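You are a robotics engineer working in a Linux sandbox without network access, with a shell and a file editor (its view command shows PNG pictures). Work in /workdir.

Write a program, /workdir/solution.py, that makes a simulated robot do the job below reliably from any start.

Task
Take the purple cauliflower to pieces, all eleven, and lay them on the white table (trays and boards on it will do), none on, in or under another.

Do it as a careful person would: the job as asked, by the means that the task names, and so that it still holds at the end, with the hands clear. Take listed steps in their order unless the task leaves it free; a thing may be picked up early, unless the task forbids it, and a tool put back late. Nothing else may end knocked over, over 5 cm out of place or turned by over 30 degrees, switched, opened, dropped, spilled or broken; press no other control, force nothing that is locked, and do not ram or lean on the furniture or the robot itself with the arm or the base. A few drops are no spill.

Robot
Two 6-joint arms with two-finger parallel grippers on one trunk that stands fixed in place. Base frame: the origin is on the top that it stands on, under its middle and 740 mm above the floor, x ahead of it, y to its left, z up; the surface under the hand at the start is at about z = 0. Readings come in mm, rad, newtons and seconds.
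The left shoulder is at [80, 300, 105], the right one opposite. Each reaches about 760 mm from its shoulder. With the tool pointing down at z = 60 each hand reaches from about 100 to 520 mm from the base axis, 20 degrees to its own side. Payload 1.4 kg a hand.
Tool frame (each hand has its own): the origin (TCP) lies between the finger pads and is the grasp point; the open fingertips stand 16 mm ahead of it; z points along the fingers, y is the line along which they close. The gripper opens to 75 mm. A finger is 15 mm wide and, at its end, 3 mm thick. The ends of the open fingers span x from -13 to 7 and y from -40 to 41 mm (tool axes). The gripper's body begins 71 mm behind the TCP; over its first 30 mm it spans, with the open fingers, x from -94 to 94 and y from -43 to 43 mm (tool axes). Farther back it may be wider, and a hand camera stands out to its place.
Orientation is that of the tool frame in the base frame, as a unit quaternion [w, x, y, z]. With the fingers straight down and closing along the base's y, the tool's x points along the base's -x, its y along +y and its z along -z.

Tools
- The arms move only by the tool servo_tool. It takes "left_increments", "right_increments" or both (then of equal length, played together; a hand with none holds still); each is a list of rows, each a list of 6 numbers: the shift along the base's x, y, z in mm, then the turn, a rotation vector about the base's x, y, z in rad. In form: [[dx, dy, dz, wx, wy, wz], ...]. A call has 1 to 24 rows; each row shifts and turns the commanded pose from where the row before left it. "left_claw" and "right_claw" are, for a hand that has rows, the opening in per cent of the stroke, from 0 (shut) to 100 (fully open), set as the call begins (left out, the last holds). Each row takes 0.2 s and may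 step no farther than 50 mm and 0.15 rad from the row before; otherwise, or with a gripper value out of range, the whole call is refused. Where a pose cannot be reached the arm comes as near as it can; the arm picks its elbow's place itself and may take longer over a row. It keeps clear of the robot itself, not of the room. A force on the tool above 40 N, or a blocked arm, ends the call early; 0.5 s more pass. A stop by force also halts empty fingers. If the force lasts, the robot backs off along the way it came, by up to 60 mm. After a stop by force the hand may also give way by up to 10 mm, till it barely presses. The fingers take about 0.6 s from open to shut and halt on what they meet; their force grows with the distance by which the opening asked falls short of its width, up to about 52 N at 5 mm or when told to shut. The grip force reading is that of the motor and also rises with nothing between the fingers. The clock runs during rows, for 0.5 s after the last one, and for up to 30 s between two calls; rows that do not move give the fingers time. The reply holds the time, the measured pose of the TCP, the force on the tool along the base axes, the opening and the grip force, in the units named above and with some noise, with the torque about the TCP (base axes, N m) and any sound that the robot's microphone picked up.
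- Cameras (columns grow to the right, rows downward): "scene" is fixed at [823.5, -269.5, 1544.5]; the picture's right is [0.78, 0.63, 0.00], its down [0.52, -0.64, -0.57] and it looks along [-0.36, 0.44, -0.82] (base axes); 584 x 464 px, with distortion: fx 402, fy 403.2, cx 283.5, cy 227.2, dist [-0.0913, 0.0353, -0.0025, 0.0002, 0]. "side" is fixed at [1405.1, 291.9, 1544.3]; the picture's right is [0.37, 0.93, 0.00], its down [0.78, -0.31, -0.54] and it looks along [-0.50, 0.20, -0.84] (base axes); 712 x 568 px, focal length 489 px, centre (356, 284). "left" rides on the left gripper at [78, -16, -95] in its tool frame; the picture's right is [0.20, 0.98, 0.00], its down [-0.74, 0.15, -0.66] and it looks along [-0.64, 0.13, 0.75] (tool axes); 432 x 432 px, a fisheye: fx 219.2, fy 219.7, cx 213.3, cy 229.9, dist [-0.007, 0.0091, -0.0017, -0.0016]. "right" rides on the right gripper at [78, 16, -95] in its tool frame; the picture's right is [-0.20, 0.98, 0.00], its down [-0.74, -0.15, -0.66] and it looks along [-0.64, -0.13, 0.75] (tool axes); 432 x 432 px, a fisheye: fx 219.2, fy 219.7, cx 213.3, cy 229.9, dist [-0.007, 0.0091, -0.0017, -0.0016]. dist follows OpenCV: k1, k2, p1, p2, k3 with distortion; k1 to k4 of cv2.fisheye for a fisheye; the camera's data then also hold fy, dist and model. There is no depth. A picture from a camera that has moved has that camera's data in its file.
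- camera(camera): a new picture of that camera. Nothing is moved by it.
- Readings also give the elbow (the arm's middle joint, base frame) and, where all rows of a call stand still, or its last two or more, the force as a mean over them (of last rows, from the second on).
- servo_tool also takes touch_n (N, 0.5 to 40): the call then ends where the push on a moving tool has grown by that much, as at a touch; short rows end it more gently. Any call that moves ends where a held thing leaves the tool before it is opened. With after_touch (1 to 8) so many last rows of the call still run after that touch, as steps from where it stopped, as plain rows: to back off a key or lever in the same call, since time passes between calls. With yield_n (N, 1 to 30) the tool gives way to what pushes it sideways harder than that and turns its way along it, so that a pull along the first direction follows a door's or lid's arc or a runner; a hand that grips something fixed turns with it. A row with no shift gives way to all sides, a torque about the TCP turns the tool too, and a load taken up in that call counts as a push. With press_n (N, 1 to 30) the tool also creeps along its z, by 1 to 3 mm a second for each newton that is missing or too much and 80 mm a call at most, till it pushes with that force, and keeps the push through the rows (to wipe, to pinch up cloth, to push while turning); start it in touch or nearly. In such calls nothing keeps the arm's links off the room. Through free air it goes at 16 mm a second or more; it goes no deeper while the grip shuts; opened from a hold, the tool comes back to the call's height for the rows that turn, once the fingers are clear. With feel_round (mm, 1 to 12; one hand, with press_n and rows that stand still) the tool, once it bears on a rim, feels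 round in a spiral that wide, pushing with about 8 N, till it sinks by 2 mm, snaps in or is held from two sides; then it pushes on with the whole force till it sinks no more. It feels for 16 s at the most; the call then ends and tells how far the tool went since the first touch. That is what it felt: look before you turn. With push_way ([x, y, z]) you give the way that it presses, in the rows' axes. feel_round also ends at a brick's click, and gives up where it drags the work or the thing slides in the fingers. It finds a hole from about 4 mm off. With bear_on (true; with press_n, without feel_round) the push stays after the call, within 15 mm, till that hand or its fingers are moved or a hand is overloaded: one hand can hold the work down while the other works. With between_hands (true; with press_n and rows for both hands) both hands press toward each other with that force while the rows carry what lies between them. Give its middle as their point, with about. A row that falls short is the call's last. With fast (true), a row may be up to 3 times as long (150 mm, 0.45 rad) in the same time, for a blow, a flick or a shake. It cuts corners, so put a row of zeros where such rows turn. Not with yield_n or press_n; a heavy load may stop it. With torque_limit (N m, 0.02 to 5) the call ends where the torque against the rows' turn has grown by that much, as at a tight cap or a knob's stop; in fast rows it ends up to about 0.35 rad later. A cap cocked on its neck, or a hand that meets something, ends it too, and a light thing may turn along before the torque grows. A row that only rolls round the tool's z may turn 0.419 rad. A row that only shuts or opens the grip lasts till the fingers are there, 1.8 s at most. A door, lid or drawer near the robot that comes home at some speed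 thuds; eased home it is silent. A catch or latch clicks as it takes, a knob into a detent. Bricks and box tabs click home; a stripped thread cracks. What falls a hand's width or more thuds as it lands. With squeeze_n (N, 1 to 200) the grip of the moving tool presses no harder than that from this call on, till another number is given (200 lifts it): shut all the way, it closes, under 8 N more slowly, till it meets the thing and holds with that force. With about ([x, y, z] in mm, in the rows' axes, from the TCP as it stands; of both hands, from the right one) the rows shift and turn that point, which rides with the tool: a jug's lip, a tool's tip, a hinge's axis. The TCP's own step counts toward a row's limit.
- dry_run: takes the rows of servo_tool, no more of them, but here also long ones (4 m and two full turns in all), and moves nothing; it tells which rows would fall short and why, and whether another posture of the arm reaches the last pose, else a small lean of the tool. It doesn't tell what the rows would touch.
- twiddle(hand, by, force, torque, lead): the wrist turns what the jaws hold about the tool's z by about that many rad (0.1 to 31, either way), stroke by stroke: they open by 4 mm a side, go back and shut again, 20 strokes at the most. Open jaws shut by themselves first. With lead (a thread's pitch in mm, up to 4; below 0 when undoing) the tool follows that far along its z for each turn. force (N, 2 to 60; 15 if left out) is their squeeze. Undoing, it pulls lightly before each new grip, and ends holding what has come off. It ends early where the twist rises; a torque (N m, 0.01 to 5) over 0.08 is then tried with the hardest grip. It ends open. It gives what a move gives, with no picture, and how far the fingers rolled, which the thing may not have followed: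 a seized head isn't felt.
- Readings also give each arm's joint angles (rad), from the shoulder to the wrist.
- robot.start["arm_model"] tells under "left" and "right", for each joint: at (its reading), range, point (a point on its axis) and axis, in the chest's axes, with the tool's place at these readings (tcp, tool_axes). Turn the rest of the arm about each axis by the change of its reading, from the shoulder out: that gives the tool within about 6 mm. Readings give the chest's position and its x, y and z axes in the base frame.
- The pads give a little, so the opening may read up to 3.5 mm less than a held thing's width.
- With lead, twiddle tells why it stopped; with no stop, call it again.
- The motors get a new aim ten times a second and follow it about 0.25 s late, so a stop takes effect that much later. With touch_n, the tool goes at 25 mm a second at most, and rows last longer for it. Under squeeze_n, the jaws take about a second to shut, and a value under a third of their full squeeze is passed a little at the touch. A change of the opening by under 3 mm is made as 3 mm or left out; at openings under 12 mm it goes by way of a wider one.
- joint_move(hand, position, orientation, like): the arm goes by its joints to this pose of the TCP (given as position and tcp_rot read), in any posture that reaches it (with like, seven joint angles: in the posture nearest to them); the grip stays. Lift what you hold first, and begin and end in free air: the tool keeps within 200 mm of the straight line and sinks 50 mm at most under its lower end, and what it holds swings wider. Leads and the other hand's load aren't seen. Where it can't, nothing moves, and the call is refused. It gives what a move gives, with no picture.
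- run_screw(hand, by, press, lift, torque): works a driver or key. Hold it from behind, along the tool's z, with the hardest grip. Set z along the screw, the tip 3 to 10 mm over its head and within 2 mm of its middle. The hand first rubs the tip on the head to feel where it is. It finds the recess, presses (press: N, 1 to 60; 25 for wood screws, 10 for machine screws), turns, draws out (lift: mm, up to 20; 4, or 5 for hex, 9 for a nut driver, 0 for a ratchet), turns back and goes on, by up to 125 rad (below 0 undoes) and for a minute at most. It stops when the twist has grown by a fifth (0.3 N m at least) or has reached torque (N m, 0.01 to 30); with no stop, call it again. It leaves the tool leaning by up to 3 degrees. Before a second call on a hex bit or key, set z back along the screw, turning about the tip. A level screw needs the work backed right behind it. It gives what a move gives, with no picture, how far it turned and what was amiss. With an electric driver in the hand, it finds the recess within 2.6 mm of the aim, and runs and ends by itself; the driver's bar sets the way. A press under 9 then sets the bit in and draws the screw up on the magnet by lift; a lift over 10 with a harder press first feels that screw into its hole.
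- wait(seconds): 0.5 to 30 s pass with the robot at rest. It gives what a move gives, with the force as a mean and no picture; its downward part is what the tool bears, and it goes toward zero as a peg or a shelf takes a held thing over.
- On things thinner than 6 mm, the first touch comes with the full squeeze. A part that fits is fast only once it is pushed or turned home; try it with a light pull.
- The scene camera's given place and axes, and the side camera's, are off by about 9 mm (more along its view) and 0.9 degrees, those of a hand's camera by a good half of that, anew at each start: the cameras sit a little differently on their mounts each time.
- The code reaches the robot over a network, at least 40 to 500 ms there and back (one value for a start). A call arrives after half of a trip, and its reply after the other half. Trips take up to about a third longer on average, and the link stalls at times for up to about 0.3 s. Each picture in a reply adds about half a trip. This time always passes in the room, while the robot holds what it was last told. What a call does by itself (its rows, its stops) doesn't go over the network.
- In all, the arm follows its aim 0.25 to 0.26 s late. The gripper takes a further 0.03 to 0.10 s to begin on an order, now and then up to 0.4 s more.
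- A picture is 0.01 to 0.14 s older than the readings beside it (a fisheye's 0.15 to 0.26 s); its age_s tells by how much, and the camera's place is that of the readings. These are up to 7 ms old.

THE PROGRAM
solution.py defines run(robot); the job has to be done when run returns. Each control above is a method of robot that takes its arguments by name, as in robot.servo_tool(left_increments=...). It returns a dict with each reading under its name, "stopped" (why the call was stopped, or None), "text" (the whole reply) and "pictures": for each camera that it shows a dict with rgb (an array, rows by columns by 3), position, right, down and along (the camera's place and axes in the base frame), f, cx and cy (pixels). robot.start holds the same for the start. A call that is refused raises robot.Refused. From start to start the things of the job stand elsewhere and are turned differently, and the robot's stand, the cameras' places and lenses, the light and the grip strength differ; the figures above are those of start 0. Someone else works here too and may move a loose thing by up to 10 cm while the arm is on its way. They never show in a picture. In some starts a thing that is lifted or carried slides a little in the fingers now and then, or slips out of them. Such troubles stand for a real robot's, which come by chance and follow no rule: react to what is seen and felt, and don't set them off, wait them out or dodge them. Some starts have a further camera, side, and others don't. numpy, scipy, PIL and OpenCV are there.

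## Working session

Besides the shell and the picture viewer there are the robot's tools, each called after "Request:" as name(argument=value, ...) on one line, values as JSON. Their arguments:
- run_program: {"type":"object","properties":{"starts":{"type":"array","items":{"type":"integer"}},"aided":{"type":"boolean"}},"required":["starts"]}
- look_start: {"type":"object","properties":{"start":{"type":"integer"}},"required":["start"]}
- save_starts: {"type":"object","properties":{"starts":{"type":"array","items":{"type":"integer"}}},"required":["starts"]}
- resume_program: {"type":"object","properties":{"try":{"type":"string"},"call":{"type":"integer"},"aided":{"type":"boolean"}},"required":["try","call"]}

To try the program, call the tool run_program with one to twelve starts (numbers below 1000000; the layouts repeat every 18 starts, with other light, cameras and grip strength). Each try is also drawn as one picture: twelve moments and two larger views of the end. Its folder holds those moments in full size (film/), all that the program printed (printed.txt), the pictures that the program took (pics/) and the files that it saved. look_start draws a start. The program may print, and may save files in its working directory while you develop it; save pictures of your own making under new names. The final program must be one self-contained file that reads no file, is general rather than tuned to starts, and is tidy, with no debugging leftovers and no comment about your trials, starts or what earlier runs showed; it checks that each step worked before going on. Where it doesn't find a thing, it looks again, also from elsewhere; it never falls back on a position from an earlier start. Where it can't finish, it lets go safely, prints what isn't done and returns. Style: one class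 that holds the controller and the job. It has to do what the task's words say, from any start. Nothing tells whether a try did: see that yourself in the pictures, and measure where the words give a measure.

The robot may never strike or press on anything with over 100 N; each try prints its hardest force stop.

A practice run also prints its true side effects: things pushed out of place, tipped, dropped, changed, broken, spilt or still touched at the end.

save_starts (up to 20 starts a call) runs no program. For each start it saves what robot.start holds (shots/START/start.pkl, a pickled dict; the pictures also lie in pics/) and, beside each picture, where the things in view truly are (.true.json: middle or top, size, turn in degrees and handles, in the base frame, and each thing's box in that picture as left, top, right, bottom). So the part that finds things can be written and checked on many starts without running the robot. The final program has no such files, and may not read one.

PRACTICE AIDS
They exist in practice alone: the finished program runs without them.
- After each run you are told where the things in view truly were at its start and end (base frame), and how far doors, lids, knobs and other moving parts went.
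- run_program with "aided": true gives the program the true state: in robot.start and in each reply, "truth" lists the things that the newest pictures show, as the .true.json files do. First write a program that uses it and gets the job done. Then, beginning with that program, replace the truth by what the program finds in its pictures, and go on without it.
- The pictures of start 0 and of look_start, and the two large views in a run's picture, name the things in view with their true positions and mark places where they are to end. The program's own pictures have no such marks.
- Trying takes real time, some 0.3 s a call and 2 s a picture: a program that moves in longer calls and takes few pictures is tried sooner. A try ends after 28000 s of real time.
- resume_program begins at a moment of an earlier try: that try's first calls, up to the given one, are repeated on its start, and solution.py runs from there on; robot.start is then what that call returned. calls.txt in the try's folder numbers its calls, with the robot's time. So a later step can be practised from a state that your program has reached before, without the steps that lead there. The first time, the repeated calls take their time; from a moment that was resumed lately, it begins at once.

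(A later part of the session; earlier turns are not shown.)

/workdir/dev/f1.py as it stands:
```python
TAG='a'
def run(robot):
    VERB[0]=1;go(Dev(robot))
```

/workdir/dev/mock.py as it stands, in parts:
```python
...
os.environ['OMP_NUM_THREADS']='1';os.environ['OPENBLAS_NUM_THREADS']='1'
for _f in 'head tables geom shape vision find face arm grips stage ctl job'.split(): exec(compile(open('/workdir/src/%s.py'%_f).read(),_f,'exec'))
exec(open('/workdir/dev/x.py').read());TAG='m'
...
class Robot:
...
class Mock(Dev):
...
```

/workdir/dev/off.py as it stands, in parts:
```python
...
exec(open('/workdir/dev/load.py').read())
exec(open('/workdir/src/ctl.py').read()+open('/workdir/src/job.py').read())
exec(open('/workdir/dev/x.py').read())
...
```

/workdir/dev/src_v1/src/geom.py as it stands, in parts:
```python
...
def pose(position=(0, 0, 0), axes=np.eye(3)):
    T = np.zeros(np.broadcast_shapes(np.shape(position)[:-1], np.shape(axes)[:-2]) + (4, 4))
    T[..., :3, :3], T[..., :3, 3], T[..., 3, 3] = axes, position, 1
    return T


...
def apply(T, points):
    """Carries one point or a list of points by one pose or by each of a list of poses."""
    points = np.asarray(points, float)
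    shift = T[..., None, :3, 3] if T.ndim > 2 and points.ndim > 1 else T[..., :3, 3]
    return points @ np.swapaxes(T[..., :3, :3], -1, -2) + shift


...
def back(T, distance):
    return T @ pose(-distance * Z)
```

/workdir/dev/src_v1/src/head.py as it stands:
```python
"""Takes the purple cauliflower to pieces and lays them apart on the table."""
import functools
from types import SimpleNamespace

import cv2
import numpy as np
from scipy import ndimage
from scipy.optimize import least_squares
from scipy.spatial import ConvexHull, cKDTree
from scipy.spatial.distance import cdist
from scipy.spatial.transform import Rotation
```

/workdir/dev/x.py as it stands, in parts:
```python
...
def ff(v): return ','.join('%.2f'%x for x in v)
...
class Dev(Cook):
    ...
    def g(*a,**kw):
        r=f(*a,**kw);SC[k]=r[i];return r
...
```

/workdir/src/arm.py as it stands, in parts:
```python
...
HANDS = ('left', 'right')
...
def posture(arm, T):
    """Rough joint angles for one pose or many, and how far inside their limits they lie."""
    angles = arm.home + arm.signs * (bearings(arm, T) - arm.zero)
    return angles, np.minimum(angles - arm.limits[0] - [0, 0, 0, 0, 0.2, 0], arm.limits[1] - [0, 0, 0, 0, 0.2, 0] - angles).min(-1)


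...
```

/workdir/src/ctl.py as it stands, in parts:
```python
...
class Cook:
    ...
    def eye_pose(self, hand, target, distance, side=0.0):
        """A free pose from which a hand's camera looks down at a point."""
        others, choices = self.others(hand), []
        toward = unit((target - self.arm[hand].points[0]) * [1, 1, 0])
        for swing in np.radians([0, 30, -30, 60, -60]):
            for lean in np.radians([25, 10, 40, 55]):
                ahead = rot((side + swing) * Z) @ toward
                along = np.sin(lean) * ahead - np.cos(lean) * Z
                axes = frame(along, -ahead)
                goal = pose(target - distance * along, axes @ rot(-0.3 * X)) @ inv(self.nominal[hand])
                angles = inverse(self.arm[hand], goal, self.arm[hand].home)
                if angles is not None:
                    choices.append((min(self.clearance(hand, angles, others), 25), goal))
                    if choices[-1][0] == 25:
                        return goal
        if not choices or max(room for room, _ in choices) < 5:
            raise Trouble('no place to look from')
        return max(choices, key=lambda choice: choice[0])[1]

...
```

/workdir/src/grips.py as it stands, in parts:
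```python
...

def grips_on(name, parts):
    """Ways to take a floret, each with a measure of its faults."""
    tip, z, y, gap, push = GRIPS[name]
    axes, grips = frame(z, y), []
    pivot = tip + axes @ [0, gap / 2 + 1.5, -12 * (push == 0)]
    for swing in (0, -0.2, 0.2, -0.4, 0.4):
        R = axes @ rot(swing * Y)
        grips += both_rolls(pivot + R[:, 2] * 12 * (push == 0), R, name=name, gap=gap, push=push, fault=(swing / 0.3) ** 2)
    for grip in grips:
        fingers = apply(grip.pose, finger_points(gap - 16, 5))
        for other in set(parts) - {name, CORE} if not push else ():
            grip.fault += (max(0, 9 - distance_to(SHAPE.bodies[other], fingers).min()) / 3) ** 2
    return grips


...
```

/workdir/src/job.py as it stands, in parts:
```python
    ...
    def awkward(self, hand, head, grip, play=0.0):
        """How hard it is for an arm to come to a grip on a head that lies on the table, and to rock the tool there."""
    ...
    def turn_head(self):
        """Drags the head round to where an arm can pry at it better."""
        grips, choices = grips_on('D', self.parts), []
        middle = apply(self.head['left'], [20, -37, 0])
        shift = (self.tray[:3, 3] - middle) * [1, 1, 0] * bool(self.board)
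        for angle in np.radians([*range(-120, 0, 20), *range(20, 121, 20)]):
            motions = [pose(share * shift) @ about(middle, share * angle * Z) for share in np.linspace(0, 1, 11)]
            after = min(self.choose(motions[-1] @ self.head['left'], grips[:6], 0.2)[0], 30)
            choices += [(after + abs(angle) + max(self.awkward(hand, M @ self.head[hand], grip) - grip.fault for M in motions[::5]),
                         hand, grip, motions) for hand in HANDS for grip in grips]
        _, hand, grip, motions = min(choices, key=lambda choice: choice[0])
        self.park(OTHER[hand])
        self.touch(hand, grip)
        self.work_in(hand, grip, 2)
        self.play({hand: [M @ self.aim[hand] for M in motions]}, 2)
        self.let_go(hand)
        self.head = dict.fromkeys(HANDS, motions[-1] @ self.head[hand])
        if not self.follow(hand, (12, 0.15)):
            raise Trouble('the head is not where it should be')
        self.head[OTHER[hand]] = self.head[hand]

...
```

```bash
cd /workdir; cat src/shape.py src/vision.py src/find.py src/face.py; cat dev/b.sh dev/pr.sh dev/t3.py
```

```text
# ---------------------------------------------------------------- the cauliflower's shape
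# Its frame: x from the stem to the tip along the edge where the two cut faces meet, z up the upright cut face, and the
# florets on the side of -y. Each floret is a cone from the heart, cut off at its root.

HEART = np.array([10.0, 0, 0])
ROOT = 35.5
CORNERS = dict(
    tip=(0, 45), AB=(31, 90), BD=(61.3, 90), DG=(95.2, 90), GI=(112.2, 90), Is=(142, 90),
    AC=(30.7, 0), CF=(63.4, 0), FH=(95.2, 0), HJ=(114.5, 0), Js=(142, 0), IJ=(141, 46.6),
    ABC=(37.5, 45), BCE=(55.5, 44.1), BDE=(65.2, 60.6), CEF=(64.9, 28.8), DEG=(85.9, 59.1), EFH=(84.5, 32.5),
    EGH=(95.1, 46.5), GHIJ=(111.6, 45.8))
OUTLINES = dict(
    A='tip AB ABC AC', B='AB BD BDE BCE ABC', C='AC CF CEF BCE ABC', D='BD DG DEG BDE', E='BCE BDE DEG EGH EFH CEF',
    F='CF FH EFH CEF', G='DG GI GHIJ EGH DEG', H='FH HJ GHIJ EGH EFH', I='GI Is IJ GHIJ', J='HJ Js IJ GHIJ')
FLORETS = ''.join(OUTLINES)
CORE = 'K'
# What each part shows on the upright cut face, as corners x, z.
FACE = dict(
    K=[-47, 0, -45, 22, -33, 25, -22.5, 20, -15, 16, -9, 14, -14, 20, -19, 23, -14, 29, -4, 34, 6, 36, 20, 36.5, 28, 34,
       41, 21, 45, 0],
    I=[-33, 25, -33, 45, -30, 63, -27, 67, -19, 67, -16, 60, -15, 52, -10, 44, -6, 38, -4, 34, -14, 29, -19, 23, -22.5, 20],
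    G=[-4, 34, -4, 39, -8, 49, -16, 60, -19, 67, -14, 78, -4, 83, 1.5, 79, 1, 68, 1, 56, 4, 43, 6, 36],
    D=[6, 36, 5, 43, 7, 58, 1, 68, 1.5, 79, 9, 83, 16, 88, 30, 82, 41, 80, 45, 72, 44.5, 62, 34, 55, 28, 38, 28, 34, 20, 36.5],
    B=[28, 34, 28, 38, 41, 51, 44.5, 62, 48, 68, 55, 70, 62, 66, 73, 49, 72, 40, 65, 34.5, 54, 34, 46, 29, 41, 21],
    A=[41, 21, 58, 25, 65, 34.5, 72, 37, 81, 32, 83, 14, 82, 7, 72, 2, 66, 4, 61, 0.5, 45, 0])
BOARD = np.array([120.0, 100.0, 12.0])  # half its length, half its width, and its thickness


def direction(polar, round_x):
    a, b = np.radians(polar), np.radians(round_x)
    return np.stack([np.cos(a), -np.sin(a) * np.cos(b), np.sin(a) * np.sin(b)], -1)


SPHERE = direction(np.degrees(np.arccos(1 - np.arange(0.5, 150) / 75)), np.arange(0.5, 150) * 137.508)


def corner(name):
    return direction(*CORNERS[name])


def convex(points):
    """A convex body by its outermost points in evenly spread directions."""
    points = points[np.unique((points @ SPHERE.T).argmax(0))]
    return SimpleNamespace(points=points, planes=ConvexHull(points).equations, middle=points.mean(0))


def build_shape():
    radius = np.array([[int(row[i:i + 2]) for i in range(0, len(row), 2)] for row in RADIUS.split()], float)
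    shade = np.array([[-1 if c == '.' else int(c) for c in row] for row in SHADE.split()])
    rows, columns = np.indices((shade.shape[0] + 1, shade.shape[1] + 1))
    radius = ndimage.map_coordinates(radius, [rows / 2, columns / 2], order=3, mode='nearest')
    ways = direction(columns * 1.5, 90 - rows * 1.5)
    nodes = HEART + ways * radius[..., None]
    smooth = ways * ndimage.gaussian_filter(radius, 1.2)[..., None]
    normals = unit(np.cross(np.gradient(smooth, axis=1), np.gradient(smooth, axis=0)))
    normals *= np.sign((normals * ways).sum(-1, keepdims=True))
    index = rows * rows.shape[1] + columns
    quads = np.stack([index[:-1, :-1], index[:-1, 1:], index[1:, 1:], index[1:, :-1]], -1).reshape(-1, 4)
    nodes = nodes.reshape(-1, 3)
    cells, normals = nodes[quads].mean(1), unit(normals.reshape(-1, 3)[quads].mean(1))
    depth, axis, roots = [], {}, {}
    for name, outline in OUTLINES.items():
        ring = np.array([corner(c) for c in outline.split()])
        walls = unit(np.cross(ring, np.roll(ring, 1, 0)))
        depth.append((unit(cells - HEART) @ walls.T * np.sign(walls @ ring.mean(0))).min(1))
        axis[name] = unit(np.average(unit(cells - HEART), 0, (depth[-1] > 0) * norm(cells[:, 1:], axis=1)))
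        roots[name] = HEART + ring * (ROOT / (ring @ axis[name]))[:, None]
    owner = np.array(list(FLORETS))[np.argmax(depth, 0)]
    bodies = {name: convex(np.vstack([cells[(owner == name) & (np.max(depth, 0) > 0)], roots[name]]))
              for name in FLORETS}
    stem = np.vstack([-46 * X + 23 * direction(np.full(5, 90), np.linspace(0, 90, 5)), -46 * X])
    bodies[CORE] = convex(np.vstack([stem, *roots.values()]))
    purple = shade.ravel() >= 0
    return SimpleNamespace(nodes=nodes, quads=quads[purple], cells=cells[purple], normals=normals[purple],
                           shade=0.1 * shade.ravel()[purple], owner=owner[purple], axis=axis, bodies=bodies)


SHAPE = build_shape()


def distance_to(body, points):
    """How far points lie outside a convex body; below 0 inside."""
    return (points @ body.planes[:, :3].T + body.planes[:, 3]).max(-1)


def hidden_by(body, points, eye):
    """Which points have the body between them and the eye."""
    at_point = points @ body.planes[:, :3].T + body.planes[:, 3] + 1.0
    at_eye = body.planes[:, :3] @ eye + body.planes[:, 3] + 1.0
    share = at_point / (at_point - at_eye + 1e-9)
    enter = np.where(at_point > at_eye, share, 0).max(1)
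    leave = np.where(at_point > at_eye, 1, share).min(1)
    return enter < leave


# ---------------------------------------------------------------- pictures

def make_view(picture):
    rgb = np.asarray(picture['rgb']).astype(np.float32)
    soft = cv2.GaussianBlur(rgb, (0, 0), 0.7)
    white = soft[(soft.min(2) > 0.75 * soft.max(2)) & (soft.min(2) > 0.6 * np.percentile(soft, 85))]
    if len(white) > 1000:
        soft *= np.median(white.mean(1, keepdims=True) / white, 0)
    red, green, blue = soft[..., 0], soft[..., 1], soft[..., 2]
    purple = (np.minimum(red, blue) - green) / (np.maximum(red, blue) + 15)
    yellow = ((red + green) / 2 - blue) / (red + 15) * (green > 0.62 * red)
    mask = cv2.morphologyEx((purple > 0.11).astype(np.uint8), cv2.MORPH_OPEN, np.ones((2, 2)))
    return SimpleNamespace(
        grey=rgb.mean(2), soft=soft, purple=purple, yellow=yellow,
        mask=cv2.morphologyEx(mask, cv2.MORPH_CLOSE, np.ones((7, 7))),
        dark=((soft.max(2) < 0.42 * np.percentile(soft, 85)) & (purple < 0.11)).astype(np.float32),
        focal=np.array([picture['f'], picture.get('fy', picture['f'])]), centre=np.array([picture['cx'], picture['cy']]),
        fisheye=picture.get('model') == 'fisheye', dist=np.array(picture.get('dist', np.zeros(5)), float),
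        pose=pose(picture['position'], square(np.column_stack([picture['right'], picture['down'], picture['along']]))))


def project(view, points):
    """Pixels of points that are given in the camera's frame."""
    k = view.dist
    if view.fisheye:
        off = np.hypot(points[..., 0], points[..., 1]) + 1e-9
        angle = np.arctan2(off, points[..., 2])
        a = np.minimum(angle ** 2, 2.0)
        flat = points[..., :2] * (angle * (1 + a * (k[0] + a * (k[1] + a * (k[2] + a * k[3])))) / off)[..., None]
    else:
        x, y = points[..., 0] / points[..., 2], points[..., 1] / points[..., 2]
        r = np.minimum(x * x + y * y, 2.0)
        gain = 1 + r * (k[0] + r * (k[1] + r * k[4]))
        flat = np.stack([x * gain + 2 * k[2] * x * y + k[3] * (r + 2 * x * x),
                         y * gain + 2 * k[3] * x * y + k[2] * (r + 2 * y * y)], -1)
    return flat * view.focal + view.centre


def rays(view, pixels):
    """Directions, in the camera's frame, in which pixels are seen."""
    want = flat = (np.asarray(pixels, float) - view.centre) / view.focal
    for _ in range(8):
        size = norm(flat, axis=-1, keepdims=True) + 1e-9
        way = np.concatenate([flat * np.sin(size) / size, np.cos(size)] if view.fisheye else [flat, size * 0 + 1], -1)
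        flat = flat + want - (project(view, way) - view.centre) / view.focal
    return unit(way)


def sample(image, pixels):
    pixels = np.asarray(pixels, float)
    return ndimage.map_coordinates(image, [pixels[..., 1], pixels[..., 0]], order=1, mode='nearest')


def within(view, pixels, margin=3):
    return ((pixels > margin) & (pixels < np.array(view.grey.shape[::-1]) - 1 - margin)).all(-1)


def contrast(image, mask, scale):
    """The detail of a picture at one scale inside a mask, evened out in strength."""
    def blur(values, sigma):
        return cv2.GaussianBlur(values * mask, (0, 0), sigma) / (cv2.GaussianBlur(mask, (0, 0), sigma) + 1e-4)
    detail = blur(image, 0.3 * scale) - blur(image, 1.2 * scale)
    return detail / (np.sqrt(blur(detail ** 2, 2 * scale)) + 0.03)


def render(view, T, parts):
    """Draws the purple of the parts of a head at T in the camera's frame: its mask, its shade and the cells seen."""
    eye = inv(T)[:3, 3]
    facing = (unit(eye - SHAPE.cells) * SHAPE.normals).sum(1)
    seen = np.flatnonzero(np.isin(SHAPE.owner, list(parts)) & (facing > -0.1))
    for name in parts:
        hidden = hidden_by(SHAPE.bodies[name], SHAPE.cells[seen] + 2 * SHAPE.normals[seen], eye)
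        seen = seen[~hidden | (SHAPE.owner[seen] == name)]
    seen = seen[np.argsort(-norm(SHAPE.cells[seen] - eye, axis=1))]
    corners = np.round(16 * project(view, apply(T, SHAPE.nodes))).astype(np.int32)[SHAPE.quads[seen]]
    shade = np.zeros_like(view.grey)
    for quad, value in zip(corners, 1 + SHAPE.shade[seen]):
        cv2.fillConvexPoly(shade, quad, value, cv2.LINE_4, 4)
    return (shade > 0).astype(np.float32), shade, seen, facing[seen]


def edge_matches(view, image, pixels, out, reach, least):
    """The pixels where an image falls off most steeply along the outward directions, and whether it does so enough."""
    steps = np.arange(-reach - 2, reach + 2.1, 0.5)
    line = pixels[:, None] + out[:, None] * steps[:, None]
    values = sample(cv2.GaussianBlur(image.astype(np.float32), (0, 0), 1.0), line)
    drop = values[:, :-8] - values[:, 8:]
    best = (drop * (1 - 0.25 * np.abs(steps[4:-4]) / reach)).argmax(1)
    near = np.clip(drop - 0.6 * drop[np.arange(len(drop)), best, None], 0, None) * (np.abs(np.arange(drop.shape[1]) - best[:, None]) < 5)
    found = pixels + out * (near @ steps[4:-4] / (near.sum(1) + 1e-9))[:, None]
    return found, (near.max(1, initial=0) > 0.4 * least) & (sample(view.dark, found + 3 * out) < 0.5) & within(view, found)


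def outline_matches(view, T, mask, seen, reach):
    """Points on the drawn purple's outline, its outward direction there, and where the real outline lies, if it does."""
    points = SHAPE.nodes[np.unique(SHAPE.quads[seen])]
    pixels = project(view, apply(T, points))
    soft = cv2.GaussianBlur(cv2.morphologyEx(mask, cv2.MORPH_CLOSE, np.ones((7, 7))), (0, 0), 2.0)
    level = sample(soft, pixels)
    rim = np.flatnonzero((level < 0.68) & within(view, pixels) & (sample(ndimage.maximum_filter(view.dark, 5), pixels) < 0.5))
    rim = rim[np.argsort(level[rim])]
    rim = rim[np.unique(pixels[rim] // 5, axis=0, return_index=True)[1]]
    out = -unit(np.stack([sample(slope, pixels[rim]) for slope in np.gradient(soft)[::-1]], -1))
    return points[rim], out, *edge_matches(view, view.mask, pixels[rim], out, reach, 0.55)


def board_matches(view, B, reach):
    """Likewise for the outline of the board, whose top is at B in the camera's frame."""
    eye, points, outward = inv(B)[:3, 3], [], []
    for way in (X, Y, -X, -Y):
        edge = way * BOARD - Z * BOARD * (eye @ way > np.abs(way) @ BOARD)
        points.append(edge + np.linspace(-0.9, 0.9, 25)[:, None] * np.cross(Z, way) * BOARD)
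        outward.append(np.tile(way, (25, 1)))
    points, outward = np.vstack(points), np.vstack(outward)
    pixels = project(view, apply(B, points))
    out = unit(project(view, apply(B, points + np.cross(Z, outward))) - pixels)[:, ::-1] * [-1, 1]
    found, good = edge_matches(view, view.yellow.clip(0, None), pixels, out, reach, 0.17)
    return points, out, found, good & (sample(view.mask, found + 3 * out) < 0.5) & within(view, pixels)


def patch_matches(real, drawn, pixels, reach):
    """Where the patches of the drawn picture round some pixels lie in the real one, and how alike they are."""
    half = 8 + reach // 3
    pad = half + reach
    real, drawn = np.pad(real, pad), np.pad(drawn, pad)
    found, alike = pixels.copy(), np.zeros(len(pixels))
    for i, (x, y) in enumerate(np.round(pixels).astype(int) + pad):
        score = cv2.matchTemplate(real[y - pad:y + pad + 1, x - pad:x + pad + 1],
                                  drawn[y - half:y + half + 1, x - half:x + half + 1], cv2.TM_CCORR_NORMED)
        _, best, _, (u, v) = cv2.minMaxLoc(score)
        if 0 < u < 2 * reach and 0 < v < 2 * reach:
            low, high = score[[v, v - 1], [u - 1, u]], score[[v, v + 1], [u + 1, u]]
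            found[i] += np.array([u, v]) - reach + 0.5 * (high - low) / (2 * best - low - high + 1e-9)
            alike[i] = best
    return found, alike


def track(view, T, B, parts, slack=(10.0, 0.08), reaches=(27, 12, 5, 3)):
    """Fits the poses of the head (T) and of the board that it lies on (B, or None) in the camera's frame to a picture.

    Returns both, and the share of the head's outline that fits."""
    start, light, real_mask = T, np.log(view.grey + 10), view.mask.astype(np.float32)
    middle = np.mean([SHAPE.bodies[name].middle for name in parts], 0)
    trust = np.r_[np.repeat(1 / np.array(slack), 3), 0.02, 0.02, 2]
    for reach in reaches:
        mask, shade, seen, facing = render(view, T, parts)
        edge, out, found, good = outline_matches(view, T, mask, seen, reach)
        if good.sum() < 8:
            return start, B, 0.0
        cells = SHAPE.cells[seen[facing > 0.3]]
        pixels = project(view, apply(T, cells))
        pick = np.flatnonzero(within(view, pixels) & (sample(ndimage.minimum_filter(mask, 7), pixels) > 0.5))
        pick = pick[np.unique(pixels[pick] // (9 + reach // 3), axis=0, return_index=True)[1]]
        scale = 2.8 + 0.08 * reach
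        real, drawn = contrast(light, real_mask, scale) * real_mask, contrast(shade, mask, scale) * mask
        spots, alike = patch_matches(real, drawn, pixels[pick], reach)
        matches = [(edge, out, found, 0.6 * good)]
        matches += [(cells[pick], np.tile(way, (len(pick), 1)), spots, np.clip(3 * (alike - 0.45), 0, 1)) for way in np.eye(2)]
        rim = board_matches(view, T if B is None else B, reach + 2)
        matches.append((*rim[:3], rim[3] * (B is not None)))
        points, ways, targets, weight = (np.concatenate(column) for column in zip(*matches))
        on_board = np.arange(len(points)) >= len(points) - len(rim[0])
        for width in np.geomspace(reach, 0.7 + reach / 20, 12):
            plane = T if B is None else B
            there, pivot = np.where(on_board[:, None], apply(plane, points), apply(T, points)), apply(T, middle)
            now = project(view, there)
            slopes = 10 * np.stack([((project(view, there + 0.1 * way) - now) * ways).sum(1) for way in (X, Y, Z)], 1)
            miss = ((targets - now) * ways).sum(1)
            off = np.where(on_board | (np.arange(len(points)) < len(edge)), miss, norm(targets - now, axis=1))
            w = weight / (1 + (off / width) ** 2) / max(1, width / 3)
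            turning = np.cross(there - pivot, slopes)
            sliding = np.c_[slopes @ plane[:3, :2], turning @ plane[:3, 2]] * on_board[:, None]
            back = np.r_[apply(start, middle) - pivot, rotvec(start[:3, :3] @ T[:3, :3].T), 0, 0, 0]
            rows = np.vstack([np.c_[slopes, turning, sliding] * w[:, None], np.diag(trust)])
            step = np.linalg.lstsq(rows, np.r_[miss * w, back * trust], rcond=None)[0]
            motion = pose(step[:3]) @ about(pivot, step[3:6])
            T = motion @ T
            if B is not None:
                B = motion @ pose(B[:3, :2] @ step[6:8]) @ about(pivot, step[8] * B[:3, 2]) @ B
    pixel = norm(apply(T, middle)) / view.focal[0]
    return T, B, float(np.mean(good / (1 + (miss[:len(edge)] / max(1.5, 1.2 / pixel)) ** 2)))


def blobs(view, least):
    """The purple patches of a picture, the largest first, each as its pixels."""
    count, labels, stats, _ = cv2.connectedComponentsWithStats(view.mask)
    order = [i for i in np.argsort(-stats[:, cv2.CC_STAT_AREA]) if i and stats[i, cv2.CC_STAT_AREA] >= least]
    return [np.argwhere(labels == i)[:, ::-1].astype(float) for i in order]


def at_height(view, camera, pixels, height):
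    """Where the rays through pixels meet a level plane."""
    ways = rays(view, pixels) @ camera[:3, :3].T
    return camera[:3, 3] + ways * ((height - camera[2, 3]) / np.minimum(ways[..., 2:], -0.02))


def find_board(view, camera, near):
    """The pose of the top of the yellow board round a point, roughly; None if there is none."""
    grid = np.stack(np.meshgrid(np.arange(-240, 241, 3.0), np.arange(-240, 241, 3.0), [0]), -1)[:, :, 0] + [*near[:2], BOARD[2]]
    pixels = project(view, apply(inv(camera), grid))
    known = within(view, pixels) & (sample(view.dark + view.mask, pixels) < 0.5)
    vote = (np.clip((sample(view.yellow, pixels) - 0.22) * 10, -1, 1) * known).astype(np.float32)
    tried = []
    for turn in np.radians(np.arange(0, 180, 4)):
        inside = (np.abs((grid - grid[80, 80])[25:-25, 25:-25] @ rot(turn * Z)) < BOARD).all(-1)
        _, score, _, (u, v) = cv2.minMaxLoc(cv2.filter2D(vote, -1, inside.astype(np.float32) / inside.sum()))
        tried.append((score, pose(grid[v, u], rot(turn * Z))))
    score, B = max(tried, key=lambda item: item[0])
    return B if score > 0.25 else None


def recognise(view, camera, blob, parts, rests, board):
    """Finds the head that makes a purple patch by trying it in each resting pose at every turn round the vertical."""
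    real = np.zeros_like(view.grey)
    real[blob[:, 1].astype(int), blob[:, 0].astype(int)] = 1
    tried = []
    for rest in rests:
        for turn in np.radians(np.arange(0, 360, 15)):
            T = pose(axes=rot(turn * Z)) @ rest
            dome = apply(T, SHAPE.cells[np.isin(SHAPE.owner, list(parts))]).mean(0)
            T = pose(at_height(view, camera, blob.mean(0), dome[2]) - dome) @ T
            for again in (True, False):
                mask = render(view, inv(camera) @ T, parts)[0]
                if again and mask.any():
                    real_at, drawn_at = at_height(view, camera, [blob.mean(0), np.argwhere(mask).mean(0)[::-1]], dome[2])
                    T = pose(real_at - drawn_at) @ T
            tried.append(((mask * real).sum() / np.maximum(mask, real).sum(), T))
    best, B = (None, None, 0.0), None if board is None else inv(camera) @ board
    for _, T in sorted(tried, key=lambda item: -item[0])[:8]:
        best = max(best, track(view, inv(camera) @ T, B, parts, (10, 0.1), (20, 10, 5, 3)), key=lambda fit: fit[2])
        if best[2] > 0.7:
            break
    return best


def census(view, T, parts):
    """The parts that a head at T has, going by which florets add their purple to its outline."""
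    drawn, usable = render(view, T, parts)[0], ndimage.maximum_filter(view.dark, 7) == 0
    for name in FLORETS:
        changed = parts.replace(name, '') if name in parts else name + parts
        other = render(view, T, changed)[0]
        area = ndimage.binary_erosion(drawn > other if name in parts else other > drawn, iterations=4) & usable
        if area.sum() > 250 and (view.mask[area].mean() < 0.15 if name in parts else view.mask[area].mean() > 0.9):
            parts, drawn = changed, other
    return parts


def fingertip(view, apex, root):
    """The pixel of a dark fingertip's apex before a light ground, near where apex and root of the finger are expected."""
    along = unit(apex - root)
    across = np.array([-along[1], along[0]])
    ahead, aside = np.arange(-45, 30, 0.25), np.arange(-32, 32.1, 0.25)
    strip = sample(cv2.GaussianBlur(view.grey, (0, 0), 0.5), apex + ahead[:, None, None] * along + aside[:, None] * across)
    light, dark, base = np.percentile(strip[-120:], 60), np.percentile(strip[:80], 8), slice(0, 40)
    for _ in range(2):
        labels, count = ndimage.label(strip < (light + dark) / 2)
        sizes = np.bincount(labels[base].ravel(), minlength=count + 2)
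        finger = labels == 1 + sizes[1:].argmax()
        top = np.flatnonzero(finger.any(1)).max(initial=0)
        if not 60 < top < len(ahead) - 24:
            return None
        column = np.nonzero(finger[top - 6:top + 1])[1].mean()
        light = np.median(strip[top + 8:top + 24, max(0, int(column) - 20):int(column) + 20])
        dark, base = np.percentile(strip[top - 60:top][finger[top - 60:top]], 25), slice(top - 60, top - 20)
    return apex + ahead[top] * along + (aside[0] + 0.25 * column) * across


def true_mount(view, mount, gap):
    """Corrects a hand camera's pose in the tool's frame by where the two fingertips show; None if they do not fit."""
    tips = np.array([[7, side * (gap / 2 + 1.3), 16] for side in (-1, 1)])
    expected = [project(view, apply(inv(mount), points)) for points in (tips, tips * [1, 1.12, 1] - 30 * Z)]
    seen = [fingertip(view, apex, root) for apex, root in zip(*expected)]
    if seen[0] is None or seen[1] is None:
        return None

    def moved(x):
        return pose(mount[:3, 3] + x[:3], rot(np.radians(x[3:])) @ mount[:3, :3])

    def misses(x):
        return np.r_[(project(view, apply(inv(moved(x)), tips)) - seen).ravel() / 0.4, x[:3] / 6, x[3:] / 0.4]

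    fit = least_squares(misses, np.zeros(6))
    return moved(fit.x) if np.abs(fit.fun).max() < 3 else None


@functools.lru_cache(None)
def face_edges(parts):
    """Points round what is left of the upright cut face, and the outward direction at each."""
    drawn = np.zeros((440, 640), np.uint8)
    for name in set(parts) & set(FACE):
        cv2.fillPoly(drawn, [np.round(4 * (np.reshape(FACE[name], (-1, 2)) + [60, 10])).astype(np.int32)], 1)
    drawn = cv2.morphologyEx(drawn, cv2.MORPH_CLOSE, np.ones((5, 5)))
    rim = np.vstack([ring[::8, 0] for ring in cv2.findContours(drawn, cv2.RETR_LIST, cv2.CHAIN_APPROX_NONE)[0]])
    down, right = np.gradient(cv2.GaussianBlur(drawn.astype(np.float32), (0, 0), 4))
    out = -unit(np.c_[sample(right, rim), np.zeros(len(rim)), sample(down, rim)])
    return np.c_[rim[:, 0] / 4 - 60, np.zeros(len(rim)), rim[:, 1] / 4 - 10], out


def track_face(view, T, parts, slack=(10.0, 0.08)):
    """Fits the head's pose in the camera's frame to the edges of its cut face. Returns it, and the share that fits."""
    points, outward = face_edges(parts)
    middle, start = points.mean(0), T
    light = cv2.GaussianBlur(np.log(view.soft + 30), (0, 0), 0.8)
    slopes = [np.gradient(light[..., colour])[::-1] for colour in range(3)]
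    cream = cv2.GaussianBlur(1 - np.maximum(view.dark, view.purple > 0.11).astype(np.float32), (0, 0), 1.0)

    def seen_at(T):
        pixels = project(view, apply(T, points))
        along = unit(project(view, apply(T, points + 0.5 * np.cross(Y, outward))) - pixels)[:, ::-1] * [-1, 1]
        return pixels, along * np.sign(dot(along, project(view, apply(T, points + 0.5 * outward)) - pixels))[:, None]

    def edginess(pixels, out):
        x, y = np.moveaxis(np.round(pixels).astype(int).clip(0, np.array(light.shape[1::-1]) - 1), -1, 0)
        drop = np.array([-right[y, x] * out[..., 0] - down[y, x] * out[..., 1] for right, down in slopes])
        twist = np.array([right[y, x] * out[..., 1] - down[y, x] * out[..., 0] for right, down in slopes])
        strength = np.maximum(drop - np.abs(twist), -0.5 * drop - np.abs(twist)).max(0).clip(0, None)
        return strength / (strength + 0.02) * sample(cream, pixels - 2.5 * out)

    def moved(T, x):
        return T @ pose(x[:3]) @ about(middle, x[3:])

    sight = unit(apply(T, middle))
    across = frame(sight, Y)[:, :2]
    sides = np.arange(-3 * slack[0], 3 * slack[0] + 0.1, 1.2)
    shifts = np.stack(np.meshgrid(sides, sides), -1).reshape(-1, 2) @ across.T
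    tried = []
    for deeper in np.linspace(-2, 2, 7) * slack[0]:
        for spin in np.linspace(-1.2, 1.2, 5) * slack[1]:
            guess = pose(deeper * sight) @ about(apply(T, middle), spin * sight) @ T
            out = seen_at(guess)[1][::2]
            score = edginess(project(view, apply(guess, points[::2]) + shifts[:, None]), out).mean(1)
            tried.append((score.max(), pose(shifts[score.argmax()]) @ guess))
    fits = []
    for _, T in sorted(tried, key=lambda item: -item[0])[:4]:
        for reach in (6, 4, 3, 2):
            pixels, out = seen_at(T)
            steps = np.arange(-reach, reach + 0.1, 0.5)
            profile = edginess(pixels[:, None] + out[:, None] * steps[:, None], out[:, None])
            share = np.clip(profile - 0.8 * profile.max(1, keepdims=True), 0, None) * (np.abs(steps - steps[profile.argmax(1), None]) < 2)
            found, weight = pixels + out * (share @ steps / (share.sum(1) + 1e-9))[:, None], profile.max(1)

            def misses(x):
                miss = dot(project(view, apply(moved(T, x), points)) - found, out)
                off = inv(start) @ moved(T, x)
                return np.r_[weight * miss / np.sqrt(1 + np.abs(miss)), (apply(off, middle) - middle) / slack[0], rotvec(off) / slack[1]]

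            T = moved(T, least_squares(misses, np.zeros(6), x_scale=np.repeat([1, 0.02], 3), max_nfev=8).x)
        fits.append((T, float(edginess(*seen_at(T)).mean())))
    return max(fits, key=lambda fit: fit[1])
#!/bin/bash
cd /workdir/src; cat head.py tables.py geom.py shape.py vision.py find.py face.py arm.py grips.py stage.py ctl.py job.py > ../solution.py; cd ../dev; cat x.py "$@" >> ../solution.py
#!/bin/bash
n=$(ls /workdir/runs | sort | tail -1 | cut -d_ -f1); [ -n "$1" ] && n=$1
for d in /workdir/runs/${n}_*; do basename $d; grep -v '^$' $d/printed.txt | cut -c1-${2:-700}; done
exec(open('dev/mock.py').read().split("if __name__")[0])
r=Robot(1);g=Mock(r);g.park('right');h='left';target=np.array([300,0,0.]);toward = unit((target - g.arm[h].points[0]) * [1, 1, 0])
for lean in np.radians([25,10,40,55]):
    along = np.sin(lean) * toward - np.cos(lean) * Z
    goal = pose(target - 330 * along, frame(along, -toward) @ rot(-0.3 * X)) @ inv(g.nominal[h]);q=inverse(g.arm[h],goal,g.arm[h].home)
    print(goal[:3,3],goal[:3,2]*100,None if q is None else (g.clearance(h,q,g.others(h)),g.clearance(h,q,g.others(h),floor=55)))
```

```bash
cd /workdir; python - <<'E'
s=open('dev/mock.py').read()
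s=s.replace("for _f in 'head tables geom shape vision find face arm grips stage ctl job'.split(): exec(compile(open('/workdir/src/%s.py'%_f).read(),_f,'exec'))","for _f in 'head tables geom shape vision find face arm grips stage ctl+job'.split(): exec(compile(''.join(open('/workdir/src/%s.py'%_g).read() for _g in _f.split('+')),_f,'exec'))")
open('dev/mock.py','w').write(s)
E
python dev/t3.py
```

```text
[224.7  94.4 177.1] [ 47.1 -58.8 -65.7] None
[255.9  55.4 202.4] [ 34.9 -43.6 -83. ] None
[198.7 127.  139.8] [ 56.1 -70.1 -44. ] None
[179.5 151.   93. ] [ 61.3 -76.6 -19.2] None
```

```bash
cd /workdir; sed -i 's/axes = frame(along, -ahead)/axes = frame(along, ahead)/' src/ctl.py; sed -i 's/frame(along, -toward)/frame(along, toward)/' dev/t3.py; python dev/t3.py; timeout 550 python dev/mock.py 1 0
```

```text
[263.6  45.2 206.4] [   1.2   -1.5 -100. ] None
[298.2   2.  214.4] [-15.1  18.8 -97.1] None
[231.4  85.4 184.3] [ 17.3 -21.6 -96.1] (np.float64(54.79182638205393), np.float64(88.87250939389179))
[203.9 119.7 149.7] [ 32.2 -40.3 -85.6] (np.float64(4.726222792470253), np.float64(4.726222792470253))

== start 1
@0 t0 ABCDEFGHIJK: 168,-31,12 yaw87 | 
@3 t11 ABCDEFGHIJK: D l f0.4 cost0.5 | lay 477,258 | 
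@24 t61 ABCEFGHIJK: G r f0.0 cost0.4 | 
@38 t88 ABCEFGHIJK: stage7.8 465,60,235 up0.4 | K l f0.0  | lay 390,-258 | 
@58 t134 ABCEFHIJK: stage7.4 429,-51,140 up0.3 | B r f0.0  | lay 500,-248 | 
@79 t177 ACEFHIJK: stage6.9 259,15,258 up0.9 | E r f0.4  | lay 456,-152 | 
@100 t223 ACFHIJK: stage12.1 278,66,225 up0.8 | I r f0.0  | lay 569,-163 | 
@119 t258 ACFHJK: stage7.2 318,-11,169 up0.1 | J r f0.5  | lay 283,-248 | 
@136 t296 ACFHK: stage7.1 281,58,211 up0.3 | H r f0.4  | lay 352,-110 | 
@153 t330 ACFK: stage7.7 307,65,273 up0.9 | F r f0.5  | lay 492,-44 | 
@172 t374 ACK: stage11.4 448,-50,225 up-0.2 | C r f0.9  | lay 403,15 | 
@190 t414 AK: stage8.1 479,92,139 up-0.1 | A r f0.0  | lay 359,108 | 
@210 t458 K: 
@211 t462 K: lay 347,253 | 
@217 t475 K: 
end K t478 cpu4

== start 0
@0 t0 ABCDEFGHIJK: 435,122,12 yaw4 | 
@3 t10 ABCDEFGHIJK: TURN | D l f1.8 cost221.6 | Trying again: a pose is out of reach

@3 t10 ABCDEFGHIJK: 435,122,12 yaw4 | 
@5 t16 ABCDEFGHIJK: TURN | D l f1.8 cost222.5 | Trying again: a pose is out of reach

@5 t16 ABCDEFGHIJK: 435,122,12 yaw4 | 
@7 t21 ABCDEFGHIJK: TURN | D l f1.8 cost223.0 | Trying again: a pose is out of reach

end ABCDEFGHIJK t25 cpu2
```

```bash
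cd /workdir; cat > dev/t3.py <<'E'
exec(open('dev/mock.py').read().split("if __name__")[0])
for n in (0,12):
  r=Robot(n);g=Mock(r);M=r.M;g.head=dict.fromkeys(HANDS,M)
  grips=grips_on('D','ABCDEFGHIJK')
  for h in HANDS:
    print(n,h,[int(g.awkward(h,M,gr)-gr.fault) for gr in grips])
    for gr in grips[::1]:
        T=M@gr.pose
        print('   ',ff(T[:3,2]),[ff([posture(g.arm[h],P)[1]]) for P in (T,back(T,60),pose(45*Z)@T)],ff(posture(g.arm[h],back(T,60))[0]))
print(g.arm['left'].limits)
E
python dev/t3.py | head -24;  python dev/t3.py | tail -2
```

```text
0 left [22474, 22474, 22474, 22474, 22474, 22474, 22474, 68, 22474, 22474]
    -0.16,0.19,-0.97 ['-8.79', '-8.79', '-8.79'] 0.45,1.08,-8.76,2.05,1.67,0.63
    -0.16,0.19,-0.97 ['-8.79', '-8.79', '-8.79'] 0.56,1.01,-8.76,2.14,1.64,-2.40
    0.03,0.22,-0.97 ['-8.79', '-8.79', '-8.79'] 0.50,1.03,-8.76,1.96,1.78,0.67
    0.03,0.22,-0.97 ['-0.31', '-8.79', '-0.31'] 0.63,0.79,-8.76,1.86,1.77,-2.34
    -0.36,0.15,-0.92 ['-8.79', '-8.79', '-8.79'] 0.39,1.15,-8.76,2.15,1.57,0.59
    -0.36,0.15,-0.92 ['-8.79', '-8.79', '-8.79'] 0.50,1.06,-8.76,2.24,1.53,-2.46
    0.23,0.25,-0.94 ['0.03', '-8.79', '-8.79'] 0.57,0.98,-8.76,1.86,1.91,0.69
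    0.23,0.25,-0.94 ['-0.30', '-0.24', '-0.30'] 0.71,0.50,1.15,1.48,1.91,-2.30
    -0.53,0.10,-0.84 ['-8.79', '-8.79', '-8.79'] 0.35,1.22,-8.76,2.24,1.48,0.55
    -0.53,0.10,-0.84 ['-8.79', '-8.79', '-8.79'] 0.44,1.12,-8.76,2.34,1.44,-2.52
0 right [22475, 22475, 22475, 22475, 22475, 22475, 22475, 88, 22475, 22475]
    -0.16,0.19,-0.97 ['-8.80', '-8.80', '-8.80'] 0.65,1.12,-8.76,1.80,1.32,0.47
    -0.16,0.19,-0.97 ['-8.80', '-8.80', '-8.80'] 0.73,1.04,-8.76,1.86,1.32,-2.59
    0.03,0.22,-0.97 ['-8.80', '-8.80', '-8.80'] 0.69,1.07,-8.76,1.67,1.42,0.55
    0.03,0.22,-0.97 ['-8.80', '-8.80', '-8.80'] 0.78,1.01,-8.76,1.71,1.43,-2.50
    -0.36,0.15,-0.92 ['-8.80', '-8.80', '-8.80'] 0.62,1.18,-8.76,1.93,1.24,0.39
    -0.36,0.15,-0.92 ['-8.80', '-8.80', '-8.80'] 0.68,1.09,-8.76,2.00,1.22,-2.69
    0.23,0.25,-0.94 ['-8.80', '-8.80', '-8.80'] 0.73,1.02,-8.76,1.54,1.54,0.61
    0.23,0.25,-0.94 ['-0.36', '-0.36', '-0.36'] 0.85,0.68,0.88,1.24,1.58,-2.42
    -0.53,0.10,-0.84 ['-8.80', '-8.80', '-8.80'] 0.61,1.25,-8.76,2.07,1.17,0.30
    -0.53,0.10,-0.84 ['-8.80', '-8.80', '-8.80'] 0.65,1.15,-8.76,2.15,1.16,-2.80
12 left [0, 22473, 5, 22473, 0, 0, 22473, 22473, 0, 0]
    0.18,-0.18,-0.97 ['0.26', '0.23', '0.25'] 1.10,0.53,1.06,1.31,1.65,-1.79
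[[-2.6 -1.5  0.  -1.5  0.  -2.1]
 [ 3.   2.1  3.1  1.5  3.1  2.1]]
```

```bash
cd /workdir; grep -n -A32 "def turn" dev/src_v1/*.py | cut -d- -f3- | cut -c1-190 | head -60; python dev/t3.py | sed -n 23,44p
```

```text
12 left [0, 22473, 5, 22473, 0, 0, 22473, 22473, 0, 0]
    0.18,-0.18,-0.97 ['0.26', '0.23', '0.25'] 1.10,0.53,1.06,1.31,1.65,-1.79
    0.18,-0.18,-0.97 ['0.32', '0.08', '-8.79'] 0.90,0.71,0.72,1.46,1.60,1.16
    -0.01,-0.23,-0.97 ['0.18', '0.06', '0.09'] 0.99,0.63,0.85,1.47,1.44,-1.90
    -0.01,-0.23,-0.97 ['0.14', '-8.79', '-8.79'] 0.80,0.99,-8.76,1.76,1.40,1.06
    0.37,-0.12,-0.92 ['0.33', '0.34', '0.33'] 1.21,0.49,1.20,1.20,1.88,-1.69
    0.37,-0.12,-0.92 ['0.45', '0.24', '0.24'] 1.00,0.56,0.97,1.29,1.82,1.25
    -0.20,-0.27,-0.94 ['0.08', '-8.79', '-8.79'] 0.89,0.88,-8.76,1.78,1.24,-2.02
    -0.20,-0.27,-0.94 ['-8.79', '-8.79', '-8.79'] 0.73,1.05,-8.76,1.83,1.23,0.95
    0.54,-0.06,-0.84 ['0.39', '0.41', '0.39'] 1.31,0.51,1.28,1.12,2.10,-1.59
    0.54,-0.06,-0.84 ['0.56', '0.35', '0.37'] 1.11,0.49,1.13,1.19,2.05,1.34
12 right [143, 11, 151, 71, 140, 0, 163, 22474, 148, 0]
    0.18,-0.18,-0.97 ['-0.52', '-0.46', '-0.52'] 0.88,0.10,1.62,1.44,1.82,-2.52
    0.18,-0.18,-0.97 ['0.25', '-0.00', '0.07'] 0.74,0.42,1.17,1.54,1.83,0.47
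    -0.01,-0.23,-0.97 ['-0.54', '-0.51', '-0.54'] 0.80,0.31,1.33,1.67,1.72,-2.57
    -0.01,-0.23,-0.97 ['0.01', '-0.31', '-0.19'] 0.68,0.71,0.74,1.84,1.74,0.45
    0.37,-0.12,-0.92 ['-0.51', '-0.42', '-0.51'] 0.97,-0.09,1.89,1.22,1.95,-2.48
    0.37,-0.12,-0.92 ['0.49', '0.25', '0.31'] 0.81,0.19,1.49,1.28,1.93,0.49
    -0.20,-0.27,-0.94 ['-0.57', '-0.56', '-0.57'] 0.73,0.57,0.96,1.95,1.63,-2.62
    -0.20,-0.27,-0.94 ['-0.25', '-8.79', '-8.79'] 0.63,1.05,-8.76,2.19,1.67,0.43
    0.54,-0.06,-0.84 ['-0.53', '-0.39', '-0.53'] 1.06,-0.25,2.14,1.00,2.09,-2.45
    0.54,-0.06,-0.84 ['0.73', '0.49', '0.55'] 0.89,-0.02,1.77,1.05,2.04,0.50
```

```bash
cd /workdir; grep -ln "drag\|turn_head\|def spin" dev/*.py dev/src_v1/* | head; grep -n "^    def \|^def " dev/src_v1/ctl.py dev/src_v1/job.py 2>/dev/null | cut -c1-120 | tail -40
```

```text
dev/x.py
dev/src_v1/ctl.py:12:    def __init__(self, robot):
dev/src_v1/ctl.py:28:    def tool(self, hand):
dev/src_v1/ctl.py:32:    def angles(self, hand):
dev/src_v1/ctl.py:35:    def gap(self, hand):
dev/src_v1/ctl.py:38:    def force(self, hand):
dev/src_v1/ctl.py:41:    def call(self, control, **arguments):
dev/src_v1/ctl.py:51:    def play(self, paths, rest=0, **options):
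dev/src_v1/ctl.py:70:    def line(self, hand, goal, step=20, rest=1, **options):
dev/src_v1/ctl.py:75:    def offset(self, hand, goal):
dev/src_v1/ctl.py:80:    def settle(self, hand, goal, within_mm=1.0, tries=4, **options):
dev/src_v1/ctl.py:87:    def jaws(self, hand, gap, rows=4, **options):
dev/src_v1/ctl.py:90:    def body(self, hand, angles, gap=75):
dev/src_v1/ctl.py:96:    def clearance(self, hand, angles, others, gap=75, floor=0):
dev/src_v1/ctl.py:111:    def others(self, hand):
dev/src_v1/ctl.py:115:    def solve(self, hand, goal):
dev/src_v1/ctl.py:124:    def travel(self, hand, goal, **options):
dev/src_v1/ctl.py:151:    def picture(self, hand):
dev/src_v1/ctl.py:161:    def eye_pose(self, hand, target, distance):
dev/src_v1/ctl.py:180:    def follow(self, hand, slack=(10.0, 0.08)):grep: dev/src_v1/src: Is a directory
```

```bash
cd /workdir; python - <<'E'
s=open('src/grips.py').read()
s=s.replace("def grips_on(name, parts):","def grips_on(name, parts, swings=(0, -0.2, 0.2, -0.4, 0.4)):").replace("for swing in (0, -0.2, 0.2, -0.4, 0.4):","for swing in swings:")
open('src/grips.py','w').write(s)
s=open('src/job.py').read()
s=s.replace("""        grips, choices = grips_on('D', self.parts), []
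        middle = apply(self.head['left'], [20, -37, 0])
        shift = (self.tray[:3, 3] - middle) * [1, 1, 0] * bool(self.board)
""","""        grips, choices = grips_on('D', self.parts, (0, -0.2, 0.2, -0.4, 0.4, -0.6, 0.6, -0.8, 0.8)), []
        middle = apply(self.head['left'], [20, -37, 0])
        centre = self.tray[:3, 3] if self.board else middle
        shift = (centre + np.clip([300, 0, 0] - centre, -28, 28) - middle) * [1, 1, 0]
""")
s=s.replace("choices += [(after + abs(angle) + max(self.awkward(hand, M @ self.head[hand], grip) - grip.fault for M in motions[::5]),\n                         hand, grip, motions) for hand in HANDS for grip in grips]",
"for hand, grip in itertools.product(HANDS, grips):\n                during = max(self.awkward(hand, M @ self.head[hand], grip) for M in motions[::5]) - 0.7 * grip.fault\n                choices.append((during + after + abs(angle), hand, grip, motions))")
open('src/job.py','w').write(s)
s=open('src/head.py').read()
s=s.replace("import functools\n","import functools\nimport itertools\n")
open('src/head.py','w').write(s)
E
(timeout 550 python dev/mock.py 0 2 3 4 5 6 7 8 > tmp/mockA.txt &  timeout 550 python dev/mock.py 9 10 11 12 13 14 15 16 17 > tmp/mockB.txt; wait); cat tmp/mockA.txt tmp/mockB.txt | grep -E "==|TURN|Trying|MISS|^end|Error|: D|: G|File" | cut -c1-150
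```

```text
== start 0
@3 t10 ABCDEFGHIJK: TURN | D l f7.1 cost9.6 | yaw-115 | 
@15 t34 ABCDEFGHIJK: TURN | D r f1.8 cost22474.6 | yaw-156 | 
@28 t62 ABCDEFGHIJK: D l f0.4 cost1.0 | lay 488,256 | 
@52 t123 ABCEFGHIJK: G l f1.8 cost1.8 | 
end K t557 cpu9
== start 2
@3 t10 ABCDEFGHIJK: D l f0.4 cost0.5 | lay 314,148 | 
@24 t60 ABCEFGHIJK: G r f0.4 cost1.1 | 
end K t483 cpu4
== start 3
@3 t11 ABCDEFGHIJK: D l f0.4 cost0.5 | lay 362,206 | 
@24 t63 ABCEFGHIJK: G r f0.4 cost0.5 | 
end K t510 cpu5
== start 4
@3 t11 ABCDEFGHIJK: D l f0.4 cost0.5 | lay 273,170 | 
@24 t61 ABCEFGHIJK: G r f0.0 cost0.1 | 
end K t485 cpu4
== start 5
@3 t10 ABCDEFGHIJK: TURN | D l f0.4 cost0.9 | yaw113 | 
@15 t32 ABCDEFGHIJK: D l f0.4 cost1.1 | lay 473,259 | 
@36 t81 ABCEFGHIJK: G r f1.8 cost1.8 | 
end K t521 cpu7
== start 6
@3 t11 ABCDEFGHIJK: D l f0.4 cost0.5 | lay 355,131 | 
@24 t64 ABCEFGHIJK: G r f0.4 cost0.5 | 
end K t486 cpu4
== start 7
@3 t11 ABCDEFGHIJK: D l f0.4 cost0.5 | lay 328,219 | 
@24 t64 ABCEFGHIJK: G r f0.0 cost0.1 | 
end K t481 cpu4
== start 8
@3 t10 ABCDEFGHIJK: TURN | D l f1.8 cost0.7 | yaw-169 | 
@15 t34 ABCDEFGHIJK: D r f0.4 cost0.8 | lay 367,-244 | 
@38 t92 ABCEFGHIJK: G l f0.4 cost0.5 | 
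end K t524 cpu6
== start 9
@3 t11 ABCDEFGHIJK: D l f0.4 cost0.5 | lay 510,249 | 
@24 t62 ABCEFGHIJK: G r f0.4 cost0.5 | 
end K t481 cpu4
== start 10
@3 t10 ABCDEFGHIJK: D l f0.4 cost0.5 | lay 324,186 | 
@24 t59 ABCEFGHIJK: G r f0.4 cost0.5 | 
end K t479 cpu4
== start 11
@3 t11 ABCDEFGHIJK: D l f0.4 cost1.5 | lay 328,219 | 
@24 t64 ABCEFGHIJK: G r f0.0 cost0.0 | 
end K t479 cpu4
== start 12
@3 t11 ABCDEFGHIJK: D r f0.4 cost0.5 | lay 402,-246 | 
@25 t66 ABCEFGHIJK: G l f1.8 cost1.8 | 
end K t477 cpu5
== start 13
@3 t11 ABCDEFGHIJK: D l f0.4 cost0.5 | lay 343,174 | 
@24 t63 ABCEFGHIJK: G r f0.4 cost0.5 | 
end K t501 cpu5
== start 14
@3 t11 ABCDEFGHIJK: D l f0.4 cost0.5 | lay 361,106 | 
@24 t61 ABCEFGHIJK: G r f0.4 cost0.5 | 
end K t483 cpu4
== start 15
@3 t10 ABCDEFGHIJK: D l f0.4 cost0.5 | lay 467,248 | 
@24 t59 ABCEFGHIJK: G r f0.4 cost0.5 | 
end K t496 cpu4
== start 16
@3 t10 ABCDEFGHIJK: D l f0.4 cost0.5 | lay 311,187 | 
@24 t59 ABCEFGHIJK: G r f0.4 cost0.5 | 
end K t494 cpu4
== start 17
@3 t11 ABCDEFGHIJK: D l f0.4 cost0.5 | lay 327,167 | 
@24 t62 ABCEFGHIJK: G r f0.4 cost0.5 | 
end K t511 cpu5
```

```bash
cd /workdir; bash dev/b.sh f1.py
```

```text
(no output)
```

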